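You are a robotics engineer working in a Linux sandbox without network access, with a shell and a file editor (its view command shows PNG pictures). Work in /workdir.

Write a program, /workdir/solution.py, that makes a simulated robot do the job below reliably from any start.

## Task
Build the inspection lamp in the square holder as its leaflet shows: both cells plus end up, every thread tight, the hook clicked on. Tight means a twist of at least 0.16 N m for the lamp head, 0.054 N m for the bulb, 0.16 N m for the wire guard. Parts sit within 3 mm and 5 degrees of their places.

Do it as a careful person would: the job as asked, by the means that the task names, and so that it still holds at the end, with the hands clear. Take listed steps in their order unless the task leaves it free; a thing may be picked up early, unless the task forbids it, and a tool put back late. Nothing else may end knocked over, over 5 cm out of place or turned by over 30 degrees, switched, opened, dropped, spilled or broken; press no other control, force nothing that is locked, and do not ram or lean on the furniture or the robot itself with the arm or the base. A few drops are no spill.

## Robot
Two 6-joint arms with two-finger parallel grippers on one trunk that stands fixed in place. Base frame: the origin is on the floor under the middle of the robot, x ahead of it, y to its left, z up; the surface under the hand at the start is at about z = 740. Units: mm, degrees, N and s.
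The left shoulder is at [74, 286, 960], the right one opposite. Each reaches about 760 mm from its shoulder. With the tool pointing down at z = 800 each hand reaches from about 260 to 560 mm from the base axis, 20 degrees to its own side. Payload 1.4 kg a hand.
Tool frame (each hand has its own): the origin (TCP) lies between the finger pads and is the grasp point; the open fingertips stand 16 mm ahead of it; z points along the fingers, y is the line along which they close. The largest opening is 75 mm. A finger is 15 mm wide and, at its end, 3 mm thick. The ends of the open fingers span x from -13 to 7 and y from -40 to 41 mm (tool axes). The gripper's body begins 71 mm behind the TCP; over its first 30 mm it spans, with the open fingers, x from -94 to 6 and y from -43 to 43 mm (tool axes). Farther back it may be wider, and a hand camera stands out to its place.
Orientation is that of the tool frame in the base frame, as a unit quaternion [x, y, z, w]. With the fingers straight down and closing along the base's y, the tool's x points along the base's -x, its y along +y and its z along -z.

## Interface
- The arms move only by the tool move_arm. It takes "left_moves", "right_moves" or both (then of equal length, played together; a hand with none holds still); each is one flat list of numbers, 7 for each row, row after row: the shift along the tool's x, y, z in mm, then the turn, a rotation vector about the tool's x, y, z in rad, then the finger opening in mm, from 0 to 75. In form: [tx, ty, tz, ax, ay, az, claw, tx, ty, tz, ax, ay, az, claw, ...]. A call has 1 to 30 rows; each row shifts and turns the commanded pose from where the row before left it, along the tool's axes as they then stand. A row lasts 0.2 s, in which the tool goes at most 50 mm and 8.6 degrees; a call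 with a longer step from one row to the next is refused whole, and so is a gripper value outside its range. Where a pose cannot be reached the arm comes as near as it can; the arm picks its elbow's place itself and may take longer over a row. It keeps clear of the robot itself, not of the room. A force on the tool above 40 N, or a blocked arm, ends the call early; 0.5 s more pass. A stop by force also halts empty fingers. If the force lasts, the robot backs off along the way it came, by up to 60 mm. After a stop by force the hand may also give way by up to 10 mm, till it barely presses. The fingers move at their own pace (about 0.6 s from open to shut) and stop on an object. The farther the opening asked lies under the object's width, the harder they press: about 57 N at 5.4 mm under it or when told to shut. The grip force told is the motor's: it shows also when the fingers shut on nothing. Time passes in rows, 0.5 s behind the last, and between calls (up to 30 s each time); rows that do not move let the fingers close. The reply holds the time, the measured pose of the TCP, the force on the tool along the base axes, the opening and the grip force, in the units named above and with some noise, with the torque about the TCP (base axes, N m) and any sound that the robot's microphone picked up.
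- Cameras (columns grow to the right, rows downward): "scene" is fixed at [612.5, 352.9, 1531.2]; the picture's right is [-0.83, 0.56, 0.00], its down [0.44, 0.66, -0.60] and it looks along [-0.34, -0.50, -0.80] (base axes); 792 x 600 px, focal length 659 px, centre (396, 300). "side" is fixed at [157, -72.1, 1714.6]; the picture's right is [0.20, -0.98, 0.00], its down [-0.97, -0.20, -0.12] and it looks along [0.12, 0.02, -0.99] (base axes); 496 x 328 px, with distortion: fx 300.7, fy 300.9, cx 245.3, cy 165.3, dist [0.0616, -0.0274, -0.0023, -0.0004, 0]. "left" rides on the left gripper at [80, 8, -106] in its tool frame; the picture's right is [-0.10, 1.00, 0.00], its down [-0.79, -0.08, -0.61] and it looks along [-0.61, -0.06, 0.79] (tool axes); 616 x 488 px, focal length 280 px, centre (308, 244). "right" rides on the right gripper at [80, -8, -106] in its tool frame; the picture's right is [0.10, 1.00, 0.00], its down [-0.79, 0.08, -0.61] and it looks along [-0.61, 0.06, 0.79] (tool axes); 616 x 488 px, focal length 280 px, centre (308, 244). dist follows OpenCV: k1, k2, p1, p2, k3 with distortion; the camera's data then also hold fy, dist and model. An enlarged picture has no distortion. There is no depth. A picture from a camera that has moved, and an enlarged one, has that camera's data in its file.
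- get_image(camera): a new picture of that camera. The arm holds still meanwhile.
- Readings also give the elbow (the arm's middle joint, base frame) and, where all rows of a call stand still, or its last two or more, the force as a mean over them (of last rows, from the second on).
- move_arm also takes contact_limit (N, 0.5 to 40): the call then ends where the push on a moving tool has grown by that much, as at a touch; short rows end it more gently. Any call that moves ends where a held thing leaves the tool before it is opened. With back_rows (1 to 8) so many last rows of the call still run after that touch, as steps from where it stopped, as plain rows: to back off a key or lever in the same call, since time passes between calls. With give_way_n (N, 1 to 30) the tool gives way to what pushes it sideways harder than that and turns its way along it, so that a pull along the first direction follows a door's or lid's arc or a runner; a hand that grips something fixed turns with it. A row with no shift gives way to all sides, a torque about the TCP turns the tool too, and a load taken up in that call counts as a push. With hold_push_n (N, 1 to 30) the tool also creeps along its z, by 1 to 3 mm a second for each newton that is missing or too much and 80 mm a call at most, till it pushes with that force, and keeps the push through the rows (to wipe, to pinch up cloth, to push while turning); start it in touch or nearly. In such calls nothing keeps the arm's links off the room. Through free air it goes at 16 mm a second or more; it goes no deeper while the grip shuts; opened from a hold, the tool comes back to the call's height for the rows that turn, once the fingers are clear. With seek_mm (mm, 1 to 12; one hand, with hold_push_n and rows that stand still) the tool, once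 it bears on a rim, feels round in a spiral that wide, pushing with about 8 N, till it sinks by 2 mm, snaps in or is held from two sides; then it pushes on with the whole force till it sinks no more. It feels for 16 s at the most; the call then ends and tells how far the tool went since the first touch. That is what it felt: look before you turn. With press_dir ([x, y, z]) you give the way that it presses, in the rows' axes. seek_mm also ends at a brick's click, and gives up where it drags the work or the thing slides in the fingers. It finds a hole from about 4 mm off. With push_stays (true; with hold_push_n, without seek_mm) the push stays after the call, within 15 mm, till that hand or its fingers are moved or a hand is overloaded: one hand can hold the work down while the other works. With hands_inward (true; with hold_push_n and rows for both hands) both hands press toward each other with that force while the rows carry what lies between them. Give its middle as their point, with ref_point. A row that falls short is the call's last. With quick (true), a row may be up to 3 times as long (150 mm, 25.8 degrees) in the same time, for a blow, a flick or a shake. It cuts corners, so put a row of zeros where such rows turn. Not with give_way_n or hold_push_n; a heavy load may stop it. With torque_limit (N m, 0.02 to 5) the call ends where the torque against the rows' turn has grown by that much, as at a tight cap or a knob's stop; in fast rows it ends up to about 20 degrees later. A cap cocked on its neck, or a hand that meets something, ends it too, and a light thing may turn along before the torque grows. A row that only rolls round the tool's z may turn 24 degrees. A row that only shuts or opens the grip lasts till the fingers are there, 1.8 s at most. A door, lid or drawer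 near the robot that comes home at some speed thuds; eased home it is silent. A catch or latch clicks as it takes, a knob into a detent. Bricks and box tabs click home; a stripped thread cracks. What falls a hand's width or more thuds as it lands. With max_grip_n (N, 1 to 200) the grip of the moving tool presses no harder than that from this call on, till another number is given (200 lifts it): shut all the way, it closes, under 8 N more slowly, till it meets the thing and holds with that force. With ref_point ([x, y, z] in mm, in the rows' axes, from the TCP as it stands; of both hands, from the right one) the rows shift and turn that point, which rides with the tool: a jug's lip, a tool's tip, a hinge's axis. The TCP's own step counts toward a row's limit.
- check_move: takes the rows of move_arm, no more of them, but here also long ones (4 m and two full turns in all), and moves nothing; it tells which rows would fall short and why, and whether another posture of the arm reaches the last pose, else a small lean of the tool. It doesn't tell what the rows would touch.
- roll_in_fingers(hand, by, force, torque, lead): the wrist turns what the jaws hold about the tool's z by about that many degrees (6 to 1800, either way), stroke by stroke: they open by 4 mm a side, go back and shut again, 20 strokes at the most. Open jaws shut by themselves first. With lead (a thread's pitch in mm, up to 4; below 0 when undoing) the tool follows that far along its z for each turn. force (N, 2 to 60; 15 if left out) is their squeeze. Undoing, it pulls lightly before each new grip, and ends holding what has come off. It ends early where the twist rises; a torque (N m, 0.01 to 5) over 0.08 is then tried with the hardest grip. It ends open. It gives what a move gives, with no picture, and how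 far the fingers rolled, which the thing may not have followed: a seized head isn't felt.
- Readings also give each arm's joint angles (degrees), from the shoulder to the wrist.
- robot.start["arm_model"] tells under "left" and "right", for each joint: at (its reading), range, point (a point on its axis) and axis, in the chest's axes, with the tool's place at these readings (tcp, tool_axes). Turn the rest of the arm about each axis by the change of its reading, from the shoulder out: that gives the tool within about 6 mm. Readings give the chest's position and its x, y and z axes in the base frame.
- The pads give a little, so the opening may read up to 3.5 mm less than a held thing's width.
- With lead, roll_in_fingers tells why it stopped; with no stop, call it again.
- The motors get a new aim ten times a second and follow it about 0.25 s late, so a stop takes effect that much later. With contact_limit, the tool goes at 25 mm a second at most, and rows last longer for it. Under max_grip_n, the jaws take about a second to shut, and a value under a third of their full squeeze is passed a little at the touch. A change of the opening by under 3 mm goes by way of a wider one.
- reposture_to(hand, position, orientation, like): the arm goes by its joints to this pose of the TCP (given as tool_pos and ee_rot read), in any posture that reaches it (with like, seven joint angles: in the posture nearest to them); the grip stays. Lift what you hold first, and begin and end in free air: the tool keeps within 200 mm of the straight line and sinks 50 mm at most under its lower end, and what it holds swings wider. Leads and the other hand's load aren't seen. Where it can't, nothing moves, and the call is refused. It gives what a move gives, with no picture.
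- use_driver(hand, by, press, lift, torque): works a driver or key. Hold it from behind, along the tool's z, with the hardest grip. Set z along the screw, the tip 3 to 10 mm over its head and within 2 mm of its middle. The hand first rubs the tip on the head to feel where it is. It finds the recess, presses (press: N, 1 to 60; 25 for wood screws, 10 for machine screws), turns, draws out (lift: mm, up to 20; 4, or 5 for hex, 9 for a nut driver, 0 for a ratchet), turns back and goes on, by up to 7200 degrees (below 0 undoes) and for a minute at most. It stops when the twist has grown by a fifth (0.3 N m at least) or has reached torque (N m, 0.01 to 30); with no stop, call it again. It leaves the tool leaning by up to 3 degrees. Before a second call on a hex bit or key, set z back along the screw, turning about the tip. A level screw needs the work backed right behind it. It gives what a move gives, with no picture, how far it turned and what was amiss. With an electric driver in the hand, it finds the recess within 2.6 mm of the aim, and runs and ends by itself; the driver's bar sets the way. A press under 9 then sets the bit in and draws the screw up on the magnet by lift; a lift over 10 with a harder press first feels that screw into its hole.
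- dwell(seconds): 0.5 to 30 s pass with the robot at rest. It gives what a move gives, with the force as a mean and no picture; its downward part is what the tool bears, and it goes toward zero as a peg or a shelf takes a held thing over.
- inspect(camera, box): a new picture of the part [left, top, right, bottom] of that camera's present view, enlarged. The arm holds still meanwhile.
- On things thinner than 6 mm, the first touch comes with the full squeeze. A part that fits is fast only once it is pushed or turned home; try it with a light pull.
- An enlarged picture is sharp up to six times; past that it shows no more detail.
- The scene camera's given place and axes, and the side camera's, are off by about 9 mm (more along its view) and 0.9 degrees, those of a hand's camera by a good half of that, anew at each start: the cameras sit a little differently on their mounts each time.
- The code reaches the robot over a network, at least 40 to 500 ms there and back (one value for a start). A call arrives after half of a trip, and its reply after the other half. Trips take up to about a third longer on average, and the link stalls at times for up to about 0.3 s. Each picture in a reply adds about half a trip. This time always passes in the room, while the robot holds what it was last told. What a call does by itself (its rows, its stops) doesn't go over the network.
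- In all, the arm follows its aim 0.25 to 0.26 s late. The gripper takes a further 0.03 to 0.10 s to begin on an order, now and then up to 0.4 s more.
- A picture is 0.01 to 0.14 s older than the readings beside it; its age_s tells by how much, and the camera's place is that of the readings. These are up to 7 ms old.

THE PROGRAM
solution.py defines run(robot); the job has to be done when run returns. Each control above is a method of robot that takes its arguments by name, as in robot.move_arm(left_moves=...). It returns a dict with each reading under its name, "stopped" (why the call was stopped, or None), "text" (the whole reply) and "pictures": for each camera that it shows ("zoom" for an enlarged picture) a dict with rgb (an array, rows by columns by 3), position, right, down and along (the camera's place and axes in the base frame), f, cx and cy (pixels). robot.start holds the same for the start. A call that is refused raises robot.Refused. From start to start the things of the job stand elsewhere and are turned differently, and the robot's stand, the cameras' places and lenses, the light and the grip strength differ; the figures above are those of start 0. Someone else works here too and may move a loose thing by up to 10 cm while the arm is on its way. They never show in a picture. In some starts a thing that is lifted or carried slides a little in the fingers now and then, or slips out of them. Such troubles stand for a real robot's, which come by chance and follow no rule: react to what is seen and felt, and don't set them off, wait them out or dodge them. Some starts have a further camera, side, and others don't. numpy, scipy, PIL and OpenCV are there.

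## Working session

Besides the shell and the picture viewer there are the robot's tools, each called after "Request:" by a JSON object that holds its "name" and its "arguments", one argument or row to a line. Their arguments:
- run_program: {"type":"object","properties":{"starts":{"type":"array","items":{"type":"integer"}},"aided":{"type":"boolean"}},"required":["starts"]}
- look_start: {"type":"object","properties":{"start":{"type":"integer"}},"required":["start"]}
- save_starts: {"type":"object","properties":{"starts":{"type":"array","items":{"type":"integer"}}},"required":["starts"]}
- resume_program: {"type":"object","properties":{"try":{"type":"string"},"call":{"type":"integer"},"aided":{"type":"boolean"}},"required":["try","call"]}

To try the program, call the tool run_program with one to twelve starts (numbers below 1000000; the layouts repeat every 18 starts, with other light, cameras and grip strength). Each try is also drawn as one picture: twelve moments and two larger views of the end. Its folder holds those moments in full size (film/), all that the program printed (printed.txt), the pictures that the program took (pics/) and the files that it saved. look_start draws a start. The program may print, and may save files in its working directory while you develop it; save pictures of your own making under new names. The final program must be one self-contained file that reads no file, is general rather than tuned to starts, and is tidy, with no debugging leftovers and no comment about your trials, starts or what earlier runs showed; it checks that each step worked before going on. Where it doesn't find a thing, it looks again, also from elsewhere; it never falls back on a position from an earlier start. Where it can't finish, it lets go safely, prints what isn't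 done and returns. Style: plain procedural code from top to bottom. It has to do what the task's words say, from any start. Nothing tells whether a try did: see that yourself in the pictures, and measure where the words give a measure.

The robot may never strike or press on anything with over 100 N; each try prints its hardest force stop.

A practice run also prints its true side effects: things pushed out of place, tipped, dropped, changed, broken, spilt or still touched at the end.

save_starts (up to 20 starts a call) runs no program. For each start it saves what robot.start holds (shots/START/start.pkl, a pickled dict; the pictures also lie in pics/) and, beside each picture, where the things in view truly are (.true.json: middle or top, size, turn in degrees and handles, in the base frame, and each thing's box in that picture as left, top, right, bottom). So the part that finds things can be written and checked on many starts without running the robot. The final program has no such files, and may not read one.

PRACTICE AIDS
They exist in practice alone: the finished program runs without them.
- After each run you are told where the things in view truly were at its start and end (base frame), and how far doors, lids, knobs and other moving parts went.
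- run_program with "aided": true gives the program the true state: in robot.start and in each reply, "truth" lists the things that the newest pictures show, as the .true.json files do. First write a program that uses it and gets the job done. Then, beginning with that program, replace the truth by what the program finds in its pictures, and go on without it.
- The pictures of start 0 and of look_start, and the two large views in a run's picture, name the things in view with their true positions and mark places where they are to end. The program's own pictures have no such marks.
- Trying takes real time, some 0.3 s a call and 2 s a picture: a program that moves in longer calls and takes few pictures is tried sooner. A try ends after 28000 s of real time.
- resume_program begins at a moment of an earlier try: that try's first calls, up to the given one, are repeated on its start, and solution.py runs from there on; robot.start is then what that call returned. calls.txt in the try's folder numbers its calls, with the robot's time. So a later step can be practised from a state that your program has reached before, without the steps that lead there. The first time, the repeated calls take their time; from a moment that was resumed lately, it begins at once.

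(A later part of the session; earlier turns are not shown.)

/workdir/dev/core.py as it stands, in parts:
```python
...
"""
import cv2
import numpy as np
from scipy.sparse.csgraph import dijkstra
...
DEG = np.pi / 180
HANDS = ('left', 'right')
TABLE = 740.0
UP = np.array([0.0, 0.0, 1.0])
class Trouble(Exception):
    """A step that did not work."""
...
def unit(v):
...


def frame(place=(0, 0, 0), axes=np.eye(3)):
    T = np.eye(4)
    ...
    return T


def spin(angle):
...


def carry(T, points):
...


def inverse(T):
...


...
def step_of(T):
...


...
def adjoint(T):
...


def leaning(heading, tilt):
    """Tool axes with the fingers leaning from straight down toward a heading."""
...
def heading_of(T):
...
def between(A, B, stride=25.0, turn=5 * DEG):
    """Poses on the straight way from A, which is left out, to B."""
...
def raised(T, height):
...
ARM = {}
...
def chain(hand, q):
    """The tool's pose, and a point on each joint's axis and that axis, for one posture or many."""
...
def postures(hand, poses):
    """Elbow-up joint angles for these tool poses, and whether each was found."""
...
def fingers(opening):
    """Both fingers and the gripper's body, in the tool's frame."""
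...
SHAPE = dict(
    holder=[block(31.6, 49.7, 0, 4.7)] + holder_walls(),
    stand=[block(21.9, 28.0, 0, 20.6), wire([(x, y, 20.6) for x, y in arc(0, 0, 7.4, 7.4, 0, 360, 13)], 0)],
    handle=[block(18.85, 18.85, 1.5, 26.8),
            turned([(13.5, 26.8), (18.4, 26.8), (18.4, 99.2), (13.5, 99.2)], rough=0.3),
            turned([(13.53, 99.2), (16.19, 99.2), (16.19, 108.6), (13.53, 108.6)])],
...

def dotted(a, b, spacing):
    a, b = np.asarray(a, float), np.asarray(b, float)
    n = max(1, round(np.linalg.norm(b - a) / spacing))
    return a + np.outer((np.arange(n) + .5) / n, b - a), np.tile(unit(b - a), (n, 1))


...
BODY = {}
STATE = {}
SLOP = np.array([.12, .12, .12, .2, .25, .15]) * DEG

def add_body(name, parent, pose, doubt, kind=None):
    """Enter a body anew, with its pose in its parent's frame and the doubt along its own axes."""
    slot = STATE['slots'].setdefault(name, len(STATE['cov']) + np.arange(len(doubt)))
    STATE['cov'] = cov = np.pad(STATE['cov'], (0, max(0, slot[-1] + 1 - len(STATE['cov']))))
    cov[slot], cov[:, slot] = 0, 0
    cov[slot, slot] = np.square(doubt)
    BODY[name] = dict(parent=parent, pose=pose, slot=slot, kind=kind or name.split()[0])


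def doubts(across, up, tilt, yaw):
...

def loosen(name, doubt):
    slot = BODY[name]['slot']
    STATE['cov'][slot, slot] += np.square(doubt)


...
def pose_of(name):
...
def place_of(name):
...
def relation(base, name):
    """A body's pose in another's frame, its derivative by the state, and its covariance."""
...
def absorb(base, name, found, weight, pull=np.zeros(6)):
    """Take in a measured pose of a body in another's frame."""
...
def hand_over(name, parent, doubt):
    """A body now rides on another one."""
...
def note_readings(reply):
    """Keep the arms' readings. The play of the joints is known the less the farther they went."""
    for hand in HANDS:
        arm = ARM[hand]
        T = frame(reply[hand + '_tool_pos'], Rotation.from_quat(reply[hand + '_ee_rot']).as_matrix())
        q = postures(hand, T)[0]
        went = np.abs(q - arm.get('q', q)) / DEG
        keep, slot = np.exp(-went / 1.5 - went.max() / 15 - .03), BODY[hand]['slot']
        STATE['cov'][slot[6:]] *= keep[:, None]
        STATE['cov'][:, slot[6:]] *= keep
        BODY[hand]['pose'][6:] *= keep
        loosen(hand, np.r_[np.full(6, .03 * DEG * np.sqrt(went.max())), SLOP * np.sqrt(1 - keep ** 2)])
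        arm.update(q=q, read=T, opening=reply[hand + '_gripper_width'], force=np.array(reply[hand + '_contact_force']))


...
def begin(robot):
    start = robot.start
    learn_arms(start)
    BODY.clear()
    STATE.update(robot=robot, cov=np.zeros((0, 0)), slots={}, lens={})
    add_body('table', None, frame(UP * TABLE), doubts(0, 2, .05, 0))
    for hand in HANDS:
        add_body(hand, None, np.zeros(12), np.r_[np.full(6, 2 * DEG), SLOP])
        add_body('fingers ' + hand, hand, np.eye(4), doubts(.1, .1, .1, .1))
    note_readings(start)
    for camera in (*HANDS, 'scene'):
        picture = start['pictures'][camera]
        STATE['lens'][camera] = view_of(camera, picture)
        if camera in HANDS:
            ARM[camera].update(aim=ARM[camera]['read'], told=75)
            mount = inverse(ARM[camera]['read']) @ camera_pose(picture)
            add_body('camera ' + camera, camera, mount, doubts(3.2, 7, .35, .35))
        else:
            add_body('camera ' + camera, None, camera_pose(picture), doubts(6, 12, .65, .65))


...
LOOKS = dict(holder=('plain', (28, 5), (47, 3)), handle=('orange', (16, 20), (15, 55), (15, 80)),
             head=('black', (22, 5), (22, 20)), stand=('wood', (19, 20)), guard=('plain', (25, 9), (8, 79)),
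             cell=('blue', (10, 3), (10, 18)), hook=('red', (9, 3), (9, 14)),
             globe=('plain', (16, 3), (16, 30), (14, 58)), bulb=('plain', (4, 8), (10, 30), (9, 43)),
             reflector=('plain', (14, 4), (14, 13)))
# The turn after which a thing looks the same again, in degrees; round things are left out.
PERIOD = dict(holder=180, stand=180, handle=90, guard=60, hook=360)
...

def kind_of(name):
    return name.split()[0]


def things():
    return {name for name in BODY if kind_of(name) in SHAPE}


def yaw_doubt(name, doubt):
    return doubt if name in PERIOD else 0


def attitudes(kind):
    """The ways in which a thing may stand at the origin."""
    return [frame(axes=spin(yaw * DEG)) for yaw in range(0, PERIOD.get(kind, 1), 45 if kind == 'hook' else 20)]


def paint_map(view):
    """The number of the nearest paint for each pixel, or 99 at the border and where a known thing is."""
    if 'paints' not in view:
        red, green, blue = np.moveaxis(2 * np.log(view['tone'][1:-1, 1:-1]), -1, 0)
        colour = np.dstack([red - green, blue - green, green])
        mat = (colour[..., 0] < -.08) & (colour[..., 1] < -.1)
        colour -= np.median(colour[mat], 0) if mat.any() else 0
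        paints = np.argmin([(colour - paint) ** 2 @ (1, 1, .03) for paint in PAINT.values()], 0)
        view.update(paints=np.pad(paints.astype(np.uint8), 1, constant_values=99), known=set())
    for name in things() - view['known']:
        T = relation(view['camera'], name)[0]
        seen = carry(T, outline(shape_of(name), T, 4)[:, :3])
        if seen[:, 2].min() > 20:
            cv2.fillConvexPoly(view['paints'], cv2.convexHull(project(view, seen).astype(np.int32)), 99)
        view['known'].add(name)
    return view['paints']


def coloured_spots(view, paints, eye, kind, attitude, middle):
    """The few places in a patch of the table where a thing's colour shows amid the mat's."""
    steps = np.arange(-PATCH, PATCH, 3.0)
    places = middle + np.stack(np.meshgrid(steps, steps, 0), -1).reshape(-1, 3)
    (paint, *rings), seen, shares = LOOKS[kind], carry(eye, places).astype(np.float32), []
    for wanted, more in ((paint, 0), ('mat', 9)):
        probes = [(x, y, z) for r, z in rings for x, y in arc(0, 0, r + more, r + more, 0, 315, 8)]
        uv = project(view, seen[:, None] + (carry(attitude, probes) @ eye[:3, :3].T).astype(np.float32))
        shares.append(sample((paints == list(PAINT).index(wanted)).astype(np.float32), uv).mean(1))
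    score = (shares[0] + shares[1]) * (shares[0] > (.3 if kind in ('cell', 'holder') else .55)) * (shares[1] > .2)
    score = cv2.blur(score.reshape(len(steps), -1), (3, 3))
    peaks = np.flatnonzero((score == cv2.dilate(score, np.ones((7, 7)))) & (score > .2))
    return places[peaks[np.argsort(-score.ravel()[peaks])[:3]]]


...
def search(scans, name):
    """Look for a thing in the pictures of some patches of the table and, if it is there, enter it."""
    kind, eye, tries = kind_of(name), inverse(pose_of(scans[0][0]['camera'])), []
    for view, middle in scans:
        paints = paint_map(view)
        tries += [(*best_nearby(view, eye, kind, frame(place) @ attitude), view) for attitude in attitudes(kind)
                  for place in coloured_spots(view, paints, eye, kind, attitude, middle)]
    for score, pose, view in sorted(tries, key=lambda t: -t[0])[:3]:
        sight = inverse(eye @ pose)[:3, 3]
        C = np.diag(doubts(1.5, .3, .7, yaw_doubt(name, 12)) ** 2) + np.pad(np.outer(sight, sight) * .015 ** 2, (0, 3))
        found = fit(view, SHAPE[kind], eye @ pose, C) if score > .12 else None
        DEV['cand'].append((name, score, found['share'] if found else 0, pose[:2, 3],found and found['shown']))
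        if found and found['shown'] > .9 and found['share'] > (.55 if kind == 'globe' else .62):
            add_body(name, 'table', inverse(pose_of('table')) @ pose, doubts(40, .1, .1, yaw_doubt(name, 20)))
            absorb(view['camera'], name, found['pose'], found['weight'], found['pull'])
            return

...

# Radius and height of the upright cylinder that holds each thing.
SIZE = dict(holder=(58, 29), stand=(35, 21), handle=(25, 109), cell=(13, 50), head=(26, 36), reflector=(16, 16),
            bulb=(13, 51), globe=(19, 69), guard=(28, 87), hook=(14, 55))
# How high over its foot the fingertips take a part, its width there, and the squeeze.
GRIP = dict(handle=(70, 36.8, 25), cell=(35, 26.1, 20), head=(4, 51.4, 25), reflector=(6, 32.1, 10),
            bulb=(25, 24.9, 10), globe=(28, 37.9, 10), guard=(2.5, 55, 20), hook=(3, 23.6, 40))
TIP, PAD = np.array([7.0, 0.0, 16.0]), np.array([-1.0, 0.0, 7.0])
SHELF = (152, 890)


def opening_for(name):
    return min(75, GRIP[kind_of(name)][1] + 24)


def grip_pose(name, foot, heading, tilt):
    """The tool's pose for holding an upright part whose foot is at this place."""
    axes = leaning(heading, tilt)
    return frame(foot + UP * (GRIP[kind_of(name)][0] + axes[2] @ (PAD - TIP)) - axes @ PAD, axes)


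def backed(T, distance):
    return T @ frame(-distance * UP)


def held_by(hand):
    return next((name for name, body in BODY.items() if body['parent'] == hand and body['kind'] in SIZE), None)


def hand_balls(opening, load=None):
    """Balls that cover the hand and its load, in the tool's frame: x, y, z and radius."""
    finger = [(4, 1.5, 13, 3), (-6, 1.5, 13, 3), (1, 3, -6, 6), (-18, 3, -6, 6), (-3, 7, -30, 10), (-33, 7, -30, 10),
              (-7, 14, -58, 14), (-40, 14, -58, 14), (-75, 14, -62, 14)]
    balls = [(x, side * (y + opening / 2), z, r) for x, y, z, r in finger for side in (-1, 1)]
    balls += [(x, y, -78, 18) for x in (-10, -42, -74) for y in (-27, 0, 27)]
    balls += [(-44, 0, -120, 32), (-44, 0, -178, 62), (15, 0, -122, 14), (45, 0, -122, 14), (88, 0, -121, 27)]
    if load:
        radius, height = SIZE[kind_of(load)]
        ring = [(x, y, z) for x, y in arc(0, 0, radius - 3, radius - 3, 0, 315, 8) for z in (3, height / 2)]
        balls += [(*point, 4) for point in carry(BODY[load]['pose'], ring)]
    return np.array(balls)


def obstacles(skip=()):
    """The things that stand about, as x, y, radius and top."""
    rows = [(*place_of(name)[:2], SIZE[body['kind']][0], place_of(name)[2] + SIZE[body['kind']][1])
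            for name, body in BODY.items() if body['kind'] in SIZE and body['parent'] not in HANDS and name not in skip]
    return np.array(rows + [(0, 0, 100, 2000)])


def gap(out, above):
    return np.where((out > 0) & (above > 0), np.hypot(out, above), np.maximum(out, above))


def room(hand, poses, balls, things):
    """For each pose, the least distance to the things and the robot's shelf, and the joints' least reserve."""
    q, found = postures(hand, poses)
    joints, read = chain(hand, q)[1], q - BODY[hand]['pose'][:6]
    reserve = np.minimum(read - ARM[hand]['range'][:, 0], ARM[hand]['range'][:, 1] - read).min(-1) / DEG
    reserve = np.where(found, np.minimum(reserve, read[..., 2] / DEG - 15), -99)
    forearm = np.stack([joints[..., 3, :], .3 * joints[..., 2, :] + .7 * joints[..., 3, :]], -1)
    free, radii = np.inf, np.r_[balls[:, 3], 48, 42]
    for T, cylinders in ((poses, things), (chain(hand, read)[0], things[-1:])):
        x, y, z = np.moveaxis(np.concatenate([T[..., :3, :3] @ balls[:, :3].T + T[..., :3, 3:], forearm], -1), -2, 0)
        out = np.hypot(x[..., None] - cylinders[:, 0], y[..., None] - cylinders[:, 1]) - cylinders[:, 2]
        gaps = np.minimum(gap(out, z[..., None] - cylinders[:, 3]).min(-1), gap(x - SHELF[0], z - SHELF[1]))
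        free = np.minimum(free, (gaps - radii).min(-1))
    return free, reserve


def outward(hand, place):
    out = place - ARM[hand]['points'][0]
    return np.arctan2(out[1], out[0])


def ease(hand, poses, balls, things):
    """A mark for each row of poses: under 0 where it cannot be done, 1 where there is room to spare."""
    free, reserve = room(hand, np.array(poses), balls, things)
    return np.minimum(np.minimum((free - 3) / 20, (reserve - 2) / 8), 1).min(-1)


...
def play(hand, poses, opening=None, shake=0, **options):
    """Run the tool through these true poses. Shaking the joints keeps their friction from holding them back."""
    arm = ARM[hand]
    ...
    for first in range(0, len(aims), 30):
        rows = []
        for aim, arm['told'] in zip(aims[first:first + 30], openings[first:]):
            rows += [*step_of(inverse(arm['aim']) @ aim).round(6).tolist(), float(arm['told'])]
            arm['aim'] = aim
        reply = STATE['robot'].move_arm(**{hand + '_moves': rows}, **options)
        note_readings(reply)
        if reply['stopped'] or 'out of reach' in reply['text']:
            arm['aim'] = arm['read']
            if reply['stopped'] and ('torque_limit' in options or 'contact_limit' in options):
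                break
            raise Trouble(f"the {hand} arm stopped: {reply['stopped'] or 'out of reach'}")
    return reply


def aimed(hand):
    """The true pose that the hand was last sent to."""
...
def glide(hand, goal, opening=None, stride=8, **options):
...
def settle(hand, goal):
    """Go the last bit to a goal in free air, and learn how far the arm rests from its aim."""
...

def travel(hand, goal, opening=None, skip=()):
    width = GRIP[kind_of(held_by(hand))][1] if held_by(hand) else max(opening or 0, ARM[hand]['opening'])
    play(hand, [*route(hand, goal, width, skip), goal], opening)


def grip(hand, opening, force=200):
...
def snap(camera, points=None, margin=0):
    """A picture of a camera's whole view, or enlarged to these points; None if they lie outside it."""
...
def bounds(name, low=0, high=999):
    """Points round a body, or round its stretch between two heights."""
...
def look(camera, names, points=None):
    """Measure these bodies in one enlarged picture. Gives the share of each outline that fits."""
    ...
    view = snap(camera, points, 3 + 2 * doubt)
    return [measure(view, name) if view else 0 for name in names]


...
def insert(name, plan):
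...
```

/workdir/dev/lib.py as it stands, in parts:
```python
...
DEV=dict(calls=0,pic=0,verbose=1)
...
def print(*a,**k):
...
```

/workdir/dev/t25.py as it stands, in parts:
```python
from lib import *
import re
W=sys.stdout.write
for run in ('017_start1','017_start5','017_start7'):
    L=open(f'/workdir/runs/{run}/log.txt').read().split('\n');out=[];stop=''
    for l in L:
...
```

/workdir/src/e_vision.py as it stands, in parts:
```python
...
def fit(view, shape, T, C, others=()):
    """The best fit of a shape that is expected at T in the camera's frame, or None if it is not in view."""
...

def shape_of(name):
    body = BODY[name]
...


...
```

```bash
cd /workdir; cp -r src dev/src_before_final; python3 - <<'E'
def sub(p,*pairs):
    s=open(p).read()
    for a,b in pairs:
        assert a in s,(p,a)
        s=s.replace(a,b)
    open(p,'w').write(s)
sub('src/d_filter.py',
("def add_body(name, parent, pose, doubt, kind=None):","def kind_of(name):\n    return name.split()[0]\n\n\ndef add_body(name, parent, pose, doubt):"),
("BODY[name] = dict(parent=parent, pose=pose, slot=slot, kind=kind or name.split()[0])","BODY[name] = dict(parent=parent, pose=pose, slot=slot)"),
("""def loosen(name, doubt):
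    slot = BODY[name]['slot']
    STATE['cov'][slot, slot] += np.square(doubt)
""","""def yaw_doubt(name, doubt):
    return doubt if name in PERIOD else 0


def loosen(name, doubt):
    slot = BODY[name]['slot']
    STATE['cov'][slot, slot] += np.square(doubt)


def slid(name, shift, turn):
    \"\"\"A held part may have moved in the fingers, above all by turning between their pads.\"\"\"
    A, slot = adjoint(inverse(BODY[name]['pose'])), BODY[name]['slot']
    doubt = np.array([shift, shift / 3, shift, turn / 6 * DEG, turn * DEG, turn / 6 * DEG])
    STATE['cov'][np.ix_(slot, slot)] += A @ np.diag(doubt ** 2) @ A.T
    loosen(name, doubts(0, 0, 0, yaw_doubt(name, turn / 2)))
"""),
("""arm.update(q=q, read=T, opening=reply[hand + '_gripper_width'], force=np.array(reply[hand + '_contact_force']))
""","""arm.update(q=q, read=T, opening=reply[hand + '_gripper_width'])
    if re.search('heard:.*(snap|click)', reply['text']):
        STATE['clicked'] = True
"""),
("slots={}, lens={})","slots={}, lens={}, busy=None, failed=[])"))
sub('src/a_geo.py',("import cv2\n","import re\n\nimport cv2\n"))
sub('src/c_shapes.py',("\n\ndef dotted(","""
# The radius and height of the upright cylinder that holds each thing.
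SIZE = dict(holder=(58, 29), stand=(35, 21), handle=(25, 109), cell=(13, 50), head=(26, 36), reflector=(16, 16),
            bulb=(13, 51), globe=(19, 69), guard=(28, 87), hook=(14, 55))
# The turn after which a thing looks the same again, in degrees; round things are left out.
PERIOD = dict(holder=180, stand=180, handle=90, guard=60, hook=360)


def dotted("""))
s=open('src/e_vision.py').read();i=s.index('def shape_of(')
s=s[:i]+'''def things():
    return [name for name in BODY if kind_of(name) in SHAPE]


def shape_of(name):
    return SHAPE.get(kind_of(name)) or fingers(ARM[BODY[name]['parent']]['opening'])


def in_the_way(camera, name):
    """The shapes that may hide a body from a camera, with their poses in its frame."""
    eye = inverse(pose_of(camera))
    sight, others = carry(eye, place_of(name) + 30 * UP), []
    for other in [*things(), 'fingers left', 'fingers right']:
        T, reach = eye @ pose_of(other), 220 if kind_of(other) == 'fingers' else 140
        if other != name and np.linalg.norm(np.cross(T[:3, 3], unit(sight))) < reach and T[2, 3] < sight[2] + reach:
            others.append((shape_of(other), T))
    return others


def fit_body(view, name):
    T, _, C = relation(view['camera'], name)
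    found = fit(view, shape_of(name), T, C, in_the_way(view['camera'], name))
    return found if found and found['odd'] < 40 else dict(share=0)


def measure(view, name, enough=.4, widely=False):
    """Fit a body in a picture and, if it fits, tell the filter. Gives the share of its outline that fits.

    With widely, a poor fit is tried again on the guess that the body or the arm is farther off than was thought.
    """
    found, carrier = fit_body(view, name), BODY[view['camera']]['parent']
    if widely and found['share'] < .6:
        before = STATE['cov'].copy()
        if BODY[name]['parent'] in HANDS:
            slid(name, 4, 7)
        else:
            loosen(name, doubts(3, 0, 1, yaw_doubt(name, 6)))
            loosen(carrier, np.r_[np.full(6, .5 * DEG), SLOP])
        wider = fit_body(view, name)
        if wider['share'] > max(.5, found['share'] + .08):
            found = wider
        else:
            STATE['cov'] = before
    if found['share'] >= enough:
        absorb(view['camera'], name, found['pose'], found['weight'], found['pull'])
    return found['share']
'''
open('src/e_vision.py','w').write(s)
s=open('src/f_search.py').read()
a=s.index('# The turn after which');b=s.index('def attitudes')
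s=s[:a]+'''# The table is searched in square patches: half their side, and their middles.
PATCH, PATCHES = 140, [np.array([x, y, TABLE]) for x in (300, 520) for y in (-230, 0, 230)]


'''+s[b:]
s=s.replace("things() - view['known']","set(things()) - view['known']").replace("        DEV['cand'].append((name, score, found['share'] if found else 0, pose[:2, 3],found and found['shown']))\n","")
s=s.replace("(.3 if kind in ('cell', 'holder') else .55))","dict(cell=.15, holder=.3).get(kind, .55))")
open('src/f_search.py','w').write(s)

s=open('src/g_plan.py').read()
a=s.index('# Radius and height');b=s.index('def hand_balls')
s=s[:a]+'''# How high over its foot the fingertips take a part, its width there, and the squeeze.
GRIP = dict(handle=(70, 36.8, 25), cell=(35, 26.1, 20), head=(4, 51.4, 25), reflector=(6, 32.3, 12),
            bulb=(30, 24.9, 12), globe=(28, 38.4, 14), guard=(2.5, 55, 25), hook=(3, 23.6, 40))
# The corners of a fingertip and the middle of the pads, in the tool's frame.
TIPS, PAD = np.array([(7, 0, 16), (-3.6, 0, 16)]), np.array([-1.0, 0.0, 7.0])
# The front and the top of the robot's shelf, and how far from it the robot itself keeps the gripper's body.
SHELF, SHELF_MARGIN = (152, 890), 21
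SWINGS = np.arange(-100, 101, 10) * DEG


def opening_for(name):
    return min(75, GRIP[kind_of(name)][1] + 24)


def grip_pose(name, foot, heading, tilt):
    """The tool's pose for holding an upright part whose foot is at this place."""
    axes = leaning(heading, tilt)
    return frame(foot + UP * (GRIP[kind_of(name)][0] + ((PAD - TIPS) @ axes[2]).max()) - axes @ PAD, axes)


def backed(T, distance):
    return T @ frame(-distance * UP)


def held_by(hand):
    return next((name for name in things() if BODY[name]['parent'] == hand), None)


'''+s[b:]
a=s.index('def obstacles');b=s.index('def outward')
s=s[:a]+'''def obstacles(skip=()):
    """The things that stand about, and last the robot's trunk, as x, y, radius and top."""
    rows = [(*place_of(name)[:2], SIZE[kind_of(name)][0], place_of(name)[2] + SIZE[kind_of(name)][1])
            for name in things() if BODY[name]['parent'] not in HANDS and name not in skip]
    return np.array(rows + [(0, 0, 100, 2000)])


def gap(out, above):
    return np.where((out > 0) & (above > 0), np.hypot(out, above), np.maximum(out, above))


def clearance(poses, forearm, balls, cylinders, shelf):
    """The least distance of the hand and forearm from these cylinders, the shelf and the table."""
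    centres = np.concatenate([poses[..., :3, :3] @ balls[:, :3].T + poses[..., :3, 3:], forearm], -1)
    (x, y, z), radii = np.moveaxis(centres, -2, 0), np.r_[balls[:, 3], 48, 42]
    out = np.hypot(x[..., None] - cylinders[:, 0], y[..., None] - cylinders[:, 1]) - cylinders[:, 2]
    gaps = np.minimum(gap(out, z[..., None] - cylinders[:, 3]).min(-1), gap(x - shelf, z - SHELF[1]))
    return (np.minimum(gaps, z - TABLE + 25 * (radii < 7)) - radii).min(-1)


def room(hand, poses, balls, cylinders):
    """For each pose, the least distance from everything and the joints' least reserve in degrees."""
    q, found = postures(hand, poses)
    joints, read = chain(hand, q)[1], q - BODY[hand]['pose'][:6]
    reserve = np.minimum(read - ARM[hand]['range'][:, 0], ARM[hand]['range'][:, 1] - read).min(-1) / DEG
    forearm = np.stack([joints[..., 3, :], .3 * joints[..., 2, :] + .7 * joints[..., 3, :]], -1)
    body, as_read = balls[(balls[:, 0] < 0) & (balls[:, 2] < -50)], chain(hand, read)[0]
    free = np.minimum(clearance(poses, forearm, balls, cylinders, SHELF[0]),
                      clearance(as_read, forearm, body, cylinders[-1:], SHELF[0] + SHELF_MARGIN))
    return free, np.where(found, np.minimum(reserve, read[..., 2] / DEG - 15), -99)


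'''+s[b:]
a=s.index('def ease(');
s=s[:a]+'''def ease(hand, poses, opening, skip=()):
    """A mark for each row of poses: under 0 where it cannot be done, 1 where there is room to spare."""
    free, reserve = room(hand, np.array(poses), hand_balls(opening), obstacles(skip))
    return np.minimum(np.minimum((free - 3) / 20, (reserve - 2) / 8), 1).min(-1)


def route(hand, goal, opening):
    """Poses along a short way to the goal that keeps clear of everything, or None."""
    start = aimed(hand)
    balls, cylinders = hand_balls(opening, held_by(hand)), obstacles()
    stops = [start, goal]
    for T in (start, goal):
        stops += [raised(T, up) for up in (30, 70, 120, 180)]
        stops += [raised(backed(T, back), up) for back, up in ((50, 0), (100, 0), (100, 60))]
        stops += [frame((ahead, 0, up)) @ T for ahead, up in ((40, 40), (80, 90))]
    facing = heading_of(goal)
    for bearing in np.arange(-30, 80, 20) * DEG * np.sign(-ARM[hand]['points'][0, 1]):
        for out, height in ((290, 960), (380, 900), (380, 1020), (460, 930), (460, 1010)):
            place = ARM[hand]['points'][0] * (1, 1, 0) + spin(bearing) @ (out, 0, height)
            stops += [frame(place, spin(bearing - facing) @ goal[:3, :3]), frame(place, leaning(bearing, 20 * DEG))]
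    free, reserve = room(hand, np.array(stops), balls, cylinders)
    least_free, least_reserve = min(8, free[:2].min() - 2), min(2, reserve[:2].min() - 1)
    cost = np.array([[np.linalg.norm((A - B)[:3] * (60, 60, 60, 1)) + 10 for A in stops] for B in stops])
    cost[:, (free < least_free) | (reserve < least_reserve)] = np.inf
    legs = {}
    while reserve[1] > 0:
        length, before = dijkstra(cost, indices=0, return_predecessors=True)
        if np.isinf(length[1]):
            break
        way = [1]
        while way[0]:
            way.insert(0, before[way[0]])
        untried = [leg for leg in zip(way, way[1:]) if leg not in legs]
        if not untried:
            return np.concatenate([legs[leg] for leg in zip(way, way[1:])])
        for i, j in untried:
            legs[i, j] = between(stops[i], stops[j], 20)
            leg_free, leg_reserve = room(hand, legs[i, j], balls, cylinders)
            blocked = leg_free.min() < least_free or leg_reserve.min() < least_reserve
            cost[i, j] += np.inf if blocked else 4 * np.maximum(0, 35 - leg_free).sum()
    return None


def ease_of_holds(hand, name, holds, rise, skip=()):
    """The mark of each tool pose for taking or leaving a part."""
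    ways = [[T, backed(T, 30), backed(T, 60), raised(T, rise)] for T in holds]
    return ease(hand, ways, opening_for(name), [name, *skip])


def swing_range(marks, middle):
    """The first and last of the headings that can be swung through from one of them."""
    blocked = np.flatnonzero(np.r_[True, (marks < .3) | (np.abs(SWINGS) > 61 * DEG), True]) - 1
    return min(blocked[blocked <= middle].max() + 1, middle), max(blocked[blocked >= middle].min() - 1, middle)


def plan_transfer(name, foot, rise, lamp=()):
    """The hand, tilt and headings that best take a part from where it is to a place on the lamp or the table."""
    source, options = pose_of(name), []
    turn, screwed = np.arctan2(source[1, 0], source[0, 0]), lamp and name in THREAD
    for hand in HANDS:
        picks, puts = outward(hand, source[:3, 3]) + SWINGS, outward(hand, foot) + SWINGS
        for tilt in np.arange(35 if name == 'guard' else 10 if lamp else -30, 51, 5) * DEG:
            takes = [grip_pose(name, source[:3, 3], heading, tilt) for heading in picks]
            gives = [grip_pose(name, foot, heading, tilt) for heading in puts]
            take = ease_of_holds(hand, name, takes, *((12, lamp) if name in lamp else (35,)))
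            give = ease_of_holds(hand, name, gives, rise, lamp)
            if name == 'hook':
                take = np.minimum(take, 2 * np.abs(np.cos(picks - turn)) - .6)
            mark = np.minimum.outer(take, give)
            if name in lamp:
                mark[~np.eye(len(SWINGS), dtype=bool)] = -1
            elif name == 'handle' and lamp:
                amiss = (turn + puts - picks[:, None] - heading_of(pose_of('holder')) + 45 * DEG) % (90 * DEG)
                mark[np.abs(amiss - 45 * DEG) > 5.01 * DEG] = -1
            merit = mark + .1 * (take[:, None] + give) - .1 * SWINGS[:, None] ** 2 - .2 * SWINGS ** 2
            i, j = np.unravel_index(np.where(mark > 0, merit, -9).argmax(), mark.shape)
            first, last = swing_range(ease_of_holds(hand, name, gives, 12, lamp), j) if screwed else (j, j)
            if mark[i, j] > (.25 if lamp else 0) and last - first >= (4 if screwed else 0):
                bonus = .06 * (last - first) - abs(tilt / DEG - 25) / 200 + .12 * (hand == STATE['busy'])
                plan = dict(hand=hand, tilt=tilt, pick=picks[i], put=puts[j], swing=(puts[last], puts[first]))
                options.append((merit[i, j] + bonus - .3 * STATE['failed'].count((name, hand, tilt)), plan, takes[i]))
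    options.sort(key=lambda option: -option[0])
    return next((plan for _, plan, hold in options
                 if route(plan['hand'], backed(hold, 60), opening_for(name)) is not None), None)


def free_spots():
    """Places on the mat round the holder, the roomiest first."""
    spots = place_of('holder') + [(x, y, 0) for x in range(-150, 91, 30) for y in range(-180, 181, 30)]
    cylinders = obstacles()
    space = (np.linalg.norm(spots[:, None, :2] - cylinders[:, :2], axis=2) - cylinders[:, 2]).min(1)
    merit = np.minimum(space, 80) - np.abs(spots[:, 0] - 420) / 8
    return [spots[i] for i in np.argsort(-merit) if space[i] > 40 and spots[i, 0] > 290][:15]
'''
open('src/g_plan.py','w').write(s)

sub('src/h_move.py',
("""        reply = STATE['robot'].move_arm(**{hand + '_moves': rows}, **options)
""","""        try:
            reply = STATE['robot'].move_arm(**{hand + '_moves': rows}, **options)
        except STATE['robot'].Refused as refusal:
            arm['aim'] = before
            raise Trouble(f'a move was refused: {refusal}')
"""),
("        rows = []\n","        rows, before = [], arm['aim']\n"),
("""            if reply['stopped'] and ('torque_limit' in options or 'contact_limit' in options):
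""","""            if 'torque grew' in (reply['stopped'] or ''):
"""),
("""def travel(hand, goal, opening=None, skip=()):
    width = GRIP[kind_of(held_by(hand))][1] if held_by(hand) else max(opening or 0, ARM[hand]['opening'])
    play(hand, [*route(hand, goal, width, skip), goal], opening)
""","""def travel(hand, goal, opening=None):
    way = route(hand, goal, max(opening or 0, ARM[hand]['opening']))
    if way is None:
        raise Trouble(f'there is no clear way for the {hand} hand')
    play(hand, [*way, goal], opening)


def back_off(hand, up=0):
    \"\"\"Draw the open hand back along its fingers, and then up, as far as the arm can follow.\"\"\"
    back = backed(aimed(hand), 60)
    way = np.r_[between(aimed(hand), back, 8), between(back, raised(back, up), 15)]
    free, reserve = room(hand, way, hand_balls(75), obstacles()[-1:])
    way = way[np.cumprod((free > min(0, free[0] - 1)) & (reserve > min(0, reserve[0] - 1))) > 0]
    if len(way):
        play(hand, way)


def park(hand):
    side = np.sign(ARM[hand]['points'][0, 1])
    travel(hand, frame((290, side * 450, 980), leaning(side * 30 * DEG, 10 * DEG)), 75)


def take_turn(hand):
    \"\"\"Make way for a hand, or with None for the scene camera.\"\"\"
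    if STATE['busy'] not in (None, hand):
        park(STATE['busy'])
    STATE['busy'] = hand
"""),
("""    return [measure(view, name) if view else 0 for name in names]
""","""    return [measure(view, name, widely=camera in HANDS and i < 2) if view else 0 for i, name in enumerate(names)]
"""))
E
cat > src/i_find.py <<'E'


# ---------------------------------------------------------------- finding the things

# Where a hand looks over the table from: x, y toward its own side, z, heading toward its own side, tilt.
NEAR, FAR = (300, 140, 970, 0, 8), (440, 110, 950, -10, 22)
ACROSS, ASIDE, HIGH = (310, 170, 990, -85, 12), (450, 270, 980, -70, 15), (320, 60, 1030, 20, 15)
VIEWPOINTS = [('scene', None), ('left', NEAR), ('left', FAR), ('right', NEAR), ('right', FAR), ('right', ACROSS),
              ('right', ASIDE), ('right', HIGH), ('left', ACROSS), ('left', ASIDE), ('left', HIGH)]


def go_to_viewpoint(camera, lookout):
    take_turn(camera if lookout else None)
    if not lookout:
        return True
    (x, y, z, heading, tilt), side = lookout, np.sign(ARM[camera]['points'][0, 1])
    for up in (0, 50):
        goal = frame((x, side * y, z + up), leaning(side * heading * DEG, tilt * DEG))
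        if ease(camera, [goal], 75) > .3 and route(camera, goal, 75) is not None:
            travel(camera, goal, 75)
            return True
    return False


def seen_at(camera, name, parent, pose, doubt):
    """Whether a thing is about here. If it is, it is entered."""
    add_body(name, parent, pose, doubt)
    view = snap(camera, bounds(name), 20)
    if view is None or measure(view, name, .6) < .6:
        del BODY[name]
    return name in BODY


def scan(camera, names):
    """Search the patches that a camera sees for these things, and look closer at each find."""
    corners = np.array([(x, y, z) for x in (-PATCH, PATCH) for y in (-PATCH, PATCH) for z in (0, 60)])
    scans = [(view, middle) for middle in PATCHES if (view := snap(camera, middle + corners))]
    for name in names:
        # From above a cell may pass for the bulb, so the bulb waits till both cells are known.
        if scans and name not in BODY and (name != 'bulb' or {'cell 1', 'cell 2'} <= BODY.keys()):
            search(scans, name)
            if name in BODY and look(camera, [name])[0] < .5:
                del BODY[name]
    missing = [name for name in names if name not in BODY and name != 'stand']
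    if len(missing) == 1 and missing[0] in ORDER and lamp() == ['holder']:
        seen_at(camera, missing[0], 'table', raised(BODY['holder']['pose'], 4.7), doubts(6, .3, 1, 0))


def survey(names, at_least=0):
    """Look from one viewpoint after another till these things are found. The bulb's stand need not be."""
    for count, (camera, lookout) in enumerate(VIEWPOINTS * 2):
        if count >= at_least and set(names) - BODY.keys() <= {'stand'}:
            break
        if go_to_viewpoint(camera, lookout):
            view = snap(camera)
            for name in sorted(things(), key=lambda name: list(LOOKS).index(kind_of(name))):
                measure(view, name, .5)
            if set(names) - BODY.keys():
                scan(camera, names)
    missing = set(names) - BODY.keys() - {'stand'}
    if missing:
        raise Trouble('not found: ' + ', '.join(sorted(missing)))
E
cat > src/j_steps.py <<'E'


# ---------------------------------------------------------------- the steps

def joint(base, clear, narrows, low, inside, seat):
    """What a part goes onto and, over that one's foot, heights of the part's foot: where it clears all, where it
    meets narrow places, to where it is lowered, under which it has got in, and where it ends."""
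    return dict(base=base, clear=clear, narrows=narrows, low=low, inside=inside, seat=seat)


FIT = {'handle': joint('holder', 28.7, (28.7, 23), 1, 8, 5),
       'cell 1': joint('handle', 108.6, (108.6,), 77, 86, 8),
       'cell 2': joint('handle', 108.6, (108.6,), 77, 86, 58),
       'head': joint('handle', 108.6, (108.6,), 102.5, 107, 100.2),
       'reflector': joint('head', 35.6, (35.6,), 27, 32, 21.7),
       'bulb': joint('head', 37.7, (35.6,), 28, 33, 22.6),
       'globe': joint('head', 74, (37.7, 28.6), 19.5, 25.5, 22),
       'guard': joint('head', 92, (28.6,), 23, 27.9, 22),
       'hook': joint('guard', 86.8, (86.8,), 79, 83.5, 79.6)}
ORDER = list(FIT)
# For each thread, the squeeze and the twist in N m at which a stroke stops.
THREAD = dict(head=(20, .25), bulb=(14, .09), guard=(35, .25))


def lamp():
    """The holder and what is built on it."""
    return [name for name in things() if name == 'holder' or BODY[name]['parent'] not in ('table', *HANDS)]


def offset(name):
    """How far a part is from the axis of what it goes onto, and how high over that one's foot."""
    x, y, z = relation(FIT[name]['base'], name)[0][:3, 3]
    return np.hypot(x, y), z


def upright_on(name, base, height):
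    """A part's pose in the middle of another, turned as it is now."""
    return frame(UP * height, spin(step_of(relation(base, name)[0])[5]))


def rocked(tilt):
    """The lamp has been touched and may stand otherwise in its holder."""
    if 'handle' in lamp():
        add_body('handle', 'holder', upright_on('handle', 'holder', FIT['handle']['seat']), doubts(.5, .2, tilt, 1.2))


def look_at_joint(hand, name):
    base, mouth = FIT[name]['base'], FIT[name]['narrows'][0]
    below = [base] + (['handle'] if base == 'head' else [])
    return look(hand, [name] + below, np.r_[bounds(name), bounds(base, mouth - 36)])[:2]


def holding(hand, name):
    return ARM[hand]['told'] == 0 and abs(ARM[hand]['opening'] - GRIP[kind_of(name)][1]) < 6


def close_on(hand, name, squeeze):
    grip(hand, 0, squeeze)
    if not holding(hand, name):
        raise Trouble(f'the fingers missed the {name}')
    hand_over(name, hand, doubts(1.5, 1, 2, yaw_doubt(name, 3)))


def let_go(hand, name, base, height, doubt):
    """Open the fingers. If something keeps them from opening, they do not stay braced against it."""
    grip(hand, opening_for(name))
    if ARM[hand]['opening'] < opening_for(name) - 5:
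        grip(hand, max(ARM[hand]['opening'] - 3, 0))
    add_body(name, base, upright_on(name, base, height), doubt)
    rocked(.15)


def take_hold(name, plan):
    """Steer the open hand onto a part by sight, and grip it."""
    hand, heading, tilt = plan['hand'], plan['pick'], plan['tilt']
    take_turn(hand)
    travel(hand, backed(grip_pose(name, place_of(name), heading, tilt), 60), opening_for(name))
    for short in (9, 0, 0, 0):
        if look(hand, [name])[0] < .45:
            raise Trouble(f'the {name} is not where it was')
        goal = grip_pose(name, place_of(name) + UP * short, heading, tilt)
        if not short and np.linalg.norm(place_of(hand) - goal[:3, 3]) < 1.8:
            break
        settle(hand, goal)
    close_on(hand, name, GRIP[kind_of(name)][2])


def pick_up(name, plan):
    take_hold(name, plan)
    glide(plan['hand'], raised(aimed(plan['hand']), 35))
    if look(plan['hand'], [name])[0] < .4:
        raise Trouble(f'the {name} is not seen in the hand')


def over(name, base, height, heading):
    """The tool's pose that has its load upright on the axis of the base, at this height."""
    B, tool = pose_of(base) @ frame(UP * height), inverse(BODY[name]['pose'])
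    yaw = heading - heading_of(B @ tool)
    if base == 'holder':
        yaw = np.round(yaw / (90 * DEG)) * 90 * DEG
    return B @ frame(axes=spin(yaw)) @ tool


def jiggle(hand, goal, radius):
    """Lower the load with a small circling and shaking, so that it finds its way in."""
    drop = aimed(hand)[2, 3] - goal[2, 3]
    way = between(raised(goal, drop), goal, max(.35, drop / 28))
    fade = np.minimum(1, np.arange(len(way))[::-1] / 4)
    way[:, :2, 3] += radius * fade[:, None] * np.array([spin(k * 50 * DEG)[:2, 0] for k in range(len(way))])
    play(hand, way, shake=1.8 * fade)


def set_down(hand, name):
    """Stand the held part on a free spot of the mat."""
    for spot in free_spots():
        add_body('spot', 'table', frame((*spot[:2], 0)), np.zeros(6))
        headings = outward(hand, spot) + SWINGS
        marks = ease_of_holds(hand, name, [over(name, 'spot', 0, heading) for heading in headings], 35)
        heading = headings[(marks - .1 * SWINGS ** 2).argmax()]
        if marks.max() > .4 and route(hand, over(name, 'spot', 30, heading), ARM[hand]['opening']) is not None:
            break
    else:
        raise Trouble(f'there is no room to put the {name} down')
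    travel(hand, over(name, 'spot', 30, heading))
    slid(name, 1.5, 2)
    look(hand, [name] + [other for other in things() if 0 < np.linalg.norm(place_of(other) - place_of(name)) < 130])
    settle(hand, over(name, 'spot', 10, heading))
    jiggle(hand, over(name, 'spot', -3, heading), 0)
    let_go(hand, name, 'spot', 0, doubts(2, .1, .1, yaw_doubt(name, 3)))
    hand_over(name, 'table', np.zeros(6))
    back_off(hand)
    if look(hand, [name])[0] < .45:
        raise Trouble(f'the {name} does not stand where it was put')


def move_aside(name):
    """Take a part to a place where it is not in the way and is easier to get at."""
    plan = next(filter(None, (plan_transfer(name, spot, 35) for spot in free_spots()[:4])), None)
    if plan is None:
        raise Trouble(f'the {name} cannot be reached')
    pick_up(name, plan)
    set_down(plan['hand'], name)


def align(hand, name, height, heading, tolerance):
    """Steer the held part over its joint by sight."""
    for _ in range(5):
        settle(hand, over(name, FIT[name]['base'], height, heading))
        slid(name, .1, .1)
        if min(look_at_joint(hand, name)) < .4:
            raise Trouble(f'the {name} is not seen over its place')
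        if offset(name)[0] < tolerance:
            return


def bring(name, plan):
    """Carry the held part to just over the lamp."""
    hand, heading, base, clear = plan['hand'], plan['put'], FIT[name]['base'], FIT[name]['clear']
    travel(hand, over(name, base, clear + 22, heading))
    slid(name, 1.5, 2)
    look_at_joint(hand, name)
    align(hand, name, clear + 10, heading, 2 if clear > FIT[name]['narrows'][0] + 5 else 9)


def work_in(name, plan):
    """Get the held part past its narrow places: line it up, lower it lightly, look, and if it is caught begin anew."""
    hand, heading, spec = plan['hand'], plan['put'], FIT[name]
    for attempt in range(14):
        ahead = [level for level in spec['narrows'] if level < offset(name)[1] + 3]
        if ahead and offset(name)[1] > spec['inside']:
            glide(hand, raised(aimed(hand), max(0, ahead[0] + 6 - aimed_height(hand, name))), stride=3)
            rocked(.3)
            align(hand, name, ahead[0] + 4, heading, 1)
        for level in ahead:
            jiggle(hand, over(name, spec['base'], max(level - 5.5, spec['low']), heading), min(.3 + .2 * attempt, 1.2))
            if offset(name)[1] > level - 2:
                break
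        else:
            if aimed_height(hand, name) > spec['low'] + 1:
                jiggle(hand, over(name, spec['base'], spec['low'], heading), .3)
        rocked(1.2)
        slid(name, .5, 2)
        if look_at_joint(hand, name)[0] >= .4 and offset(name)[1] < spec['inside']:
            return
    raise Trouble(f'the {name} does not go in')


def aimed_height(hand, name):
    return offset(name)[1] + aimed(hand)[2, 3] - place_of(hand)[2]


def headings_between(first, last):
    return np.linspace(first, last, 2 + int(abs(last - first) / (8.3 * DEG)))[1:]


def screw(name, plan):
    """Turn the held part home, stroke by stroke, till two strokes in a row stop on the twist with the part down."""
    hand, tilt, (first, last), base, seat = plan['hand'], plan['tilt'], plan['swing'], FIT[name]['base'], FIT[name]['seat']
    (squeeze, twist), height, stops, slips = THREAD[name], offset(name)[1], 0, 0
    axis, start = frame(place_of(name)), aimed(hand)
    for _ in range(36):
        turns = headings_between(0, last - heading_of(start))
        stopped = play(hand, [axis @ frame(axes=spin(turn)) @ inverse(axis) @ start for turn in turns],
                       torque_limit=twist)['stopped']
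        let_go(hand, name, base, max(seat, height - .5), doubts(.1, .7, .15, yaw_doubt(name, 12)))
        if look_at_joint(hand, name)[0] < .4:
            raise Trouble(f'the {name} is not seen on its thread')
        height, stops = offset(name)[1], stops + 1 if stopped else 0
        if stops >= 2 and height < seat + 1.5:
            return
        slips += height < seat + .5 and not stopped
        axis, start = frame(place_of(name)), grip_pose(name, place_of(name) - UP * 2.5, first, tilt)
        play(hand, [grip_pose(name, place_of(name) + UP * 1.5, heading, tilt)
                    for heading in headings_between(heading_of(aimed(hand)), first)])
        close_on(hand, name, min(squeeze * 1.3 ** max(0, slips - 1), 2.2 * squeeze))
    raise Trouble(f'the {name} does not get tight')


def press_on(name, plan):
    """Push the held hook down by steps till it clicks, and keep the soft arm from straying meanwhile."""
    hand = plan['hand']
    rocked(.3)
    goal = over(name, FIT[name]['base'], FIT[name]['seat'], plan['put'])
    for _ in range(9):
        if STATE['clicked']:
            break
        stray = place_of(hand) - goal[:3, 3]
        glide(hand, frame((*-.9 * stray[:2], -3)) @ aimed(hand), stride=1.5)
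    glide(hand, goal, stride=3)
    if not STATE['clicked']:
        raise Trouble('the hook did not click')


def check_seat(hand, name):
    """See that the part which was let go sits in its place. The first cell is out of sight there."""
    base, seat = FIT[name]['base'], FIT[name]['seat']
    if kind_of(name) == 'cell':
        if seen_at(hand, name, base, frame(UP * 78), doubts(.5, 6, 1, 0)) and offset(name)[1] > 65:
            raise Trouble(f'the {name} sticks out of the handle')
        add_body(name, base, frame(UP * seat), doubts(.3, 1, .3, 0))
        if name == 'cell 1':
            return
    share = look_at_joint(hand, name)[0]
    if share < .4 or offset(name)[1] > seat + 2.5 or relation(base, name)[0][2, 2] < np.cos(5 * DEG):
        raise Trouble(f'the {name} does not sit in its place')


def plan_for(name):
    spec = FIT[name]
    end = offset(name)[1] if name in lamp() else spec['low'] if kind_of(name) == 'cell' else spec['seat']
    rise = 12 if name in lamp() else spec['clear'] + 22 - end
    return plan_transfer(name, carry(pose_of(spec['base']), UP * end), rise, lamp())


def add_part(name):
    """Put a part on the lamp and make it fast, from the table or from where it already is on the lamp."""
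    for other in things():
        if other in FIT and other not in lamp() and np.linalg.norm(place_of(other) - place_of('holder')) < 30:
            move_aside(other)
    plan = plan_for(name)
    if plan is None and name not in lamp():
        move_aside(name)
        plan = plan_for(name)
    if plan is None:
        raise Trouble(f'the {name} cannot be brought to its place')
    STATE['failed'].append((name, plan['hand'], plan['tilt']))
    if name in lamp():
        take_hold(name, plan)
    else:
        pick_up(name, plan)
        STATE['clicked'] = False
        bring(name, plan)
    work_in(name, plan)
    if name in THREAD:
        screw(name, plan)
    else:
        if name == 'hook':
            press_on(name, plan)
        let_go(plan['hand'], name, FIT[name]['base'], FIT[name]['seat'], doubts(.5, 1.5, 2.5, yaw_doubt(name, 3)))
    back_off(plan['hand'])
    check_seat(plan['hand'], name)


def empty_hand(hand):
    """After a trouble: leave what the hand holds safely, on the lamp if it is in and else on the mat, and draw back."""
    name = held_by(hand)
    if name:
        grip(hand, ARM[hand]['told'], GRIP[kind_of(name)][2])
        aside, height = offset(name) if FIT[name]['base'] in lamp() else (99, 0)
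        if aside < 15 and (height < FIT[name]['inside'] or not holding(hand, name)):
            let_go(hand, name, FIT[name]['base'], height, doubts(1, 3, 3, yaw_doubt(name, 12)))
        elif holding(hand, name):
            if aside < 15:
                glide(hand, raised(aimed(hand), max(0, FIT[name]['clear'] + 22 - height)), stride=4)
                rocked(.3)
            return set_down(hand, name)
        else:
            del BODY[name]
    grip(hand, max(ARM[hand]['told'], opening_for(name) if name else 50))
    back_off(hand, 70)


def find_again(name):
    """After a trouble: see whether a part is on the lamp, and else search the table for all that is astray."""
    hand, spec = STATE['busy'], FIT[name]
    if name in lamp():
        pose = BODY[name]['pose']
        for height in (pose[2, 3], spec['seat'], *spec['narrows']):
            if seen_at(hand or 'scene', name, spec['base'], frame(UP * height, pose[:3, :3]),
                       doubts(1.5, 2.5, 4, yaw_doubt(name, 20))):
                return
    else:
        BODY.pop(name, None)
    survey([part for part in ORDER if part not in BODY])


def build():
    for name in ORDER:
        for attempt in range(6):
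            try:
                if attempt:
                    if STATE['busy']:
                        empty_hand(STATE['busy'])
                    find_again(name)
                add_part(name)
                break
            except Trouble as trouble:
                print(f'{name}: {trouble}')
        else:
            raise Trouble('not done: ' + ', '.join(ORDER[ORDER.index(name):]))


def run(robot):
    begin(robot)
    try:
        for hand in HANDS:
            view = snap(hand, carry(pose_of(hand), [(7, -55, -30), (7, 55, -30), (7, 0, 16), (-30, 0, -20)]), 12)
            measure(view, 'fingers ' + hand)
            park(hand)
        survey(['holder', 'handle', 'head', 'stand', 'guard', 'cell 1', 'cell 2', 'hook', 'globe', 'bulb', 'reflector'], 5)
        build()
        print('The lamp is built.')
    except Trouble as trouble:
        print(f'The lamp is not finished; {trouble}.')
    try:
        if STATE['busy'] and held_by(STATE['busy']):
            empty_hand(STATE['busy'])
        take_turn(None)
    except Trouble as trouble:
        print(f'The hand is not parked: {trouble}.')
E
cd dev; ./mk.sh; python3 -m pyflakes core.py 2>&1 | head; python3 -c "import lib"; wc -l core.py
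```

```text
python3.13: No module named pyflakes
1397 core.py
```

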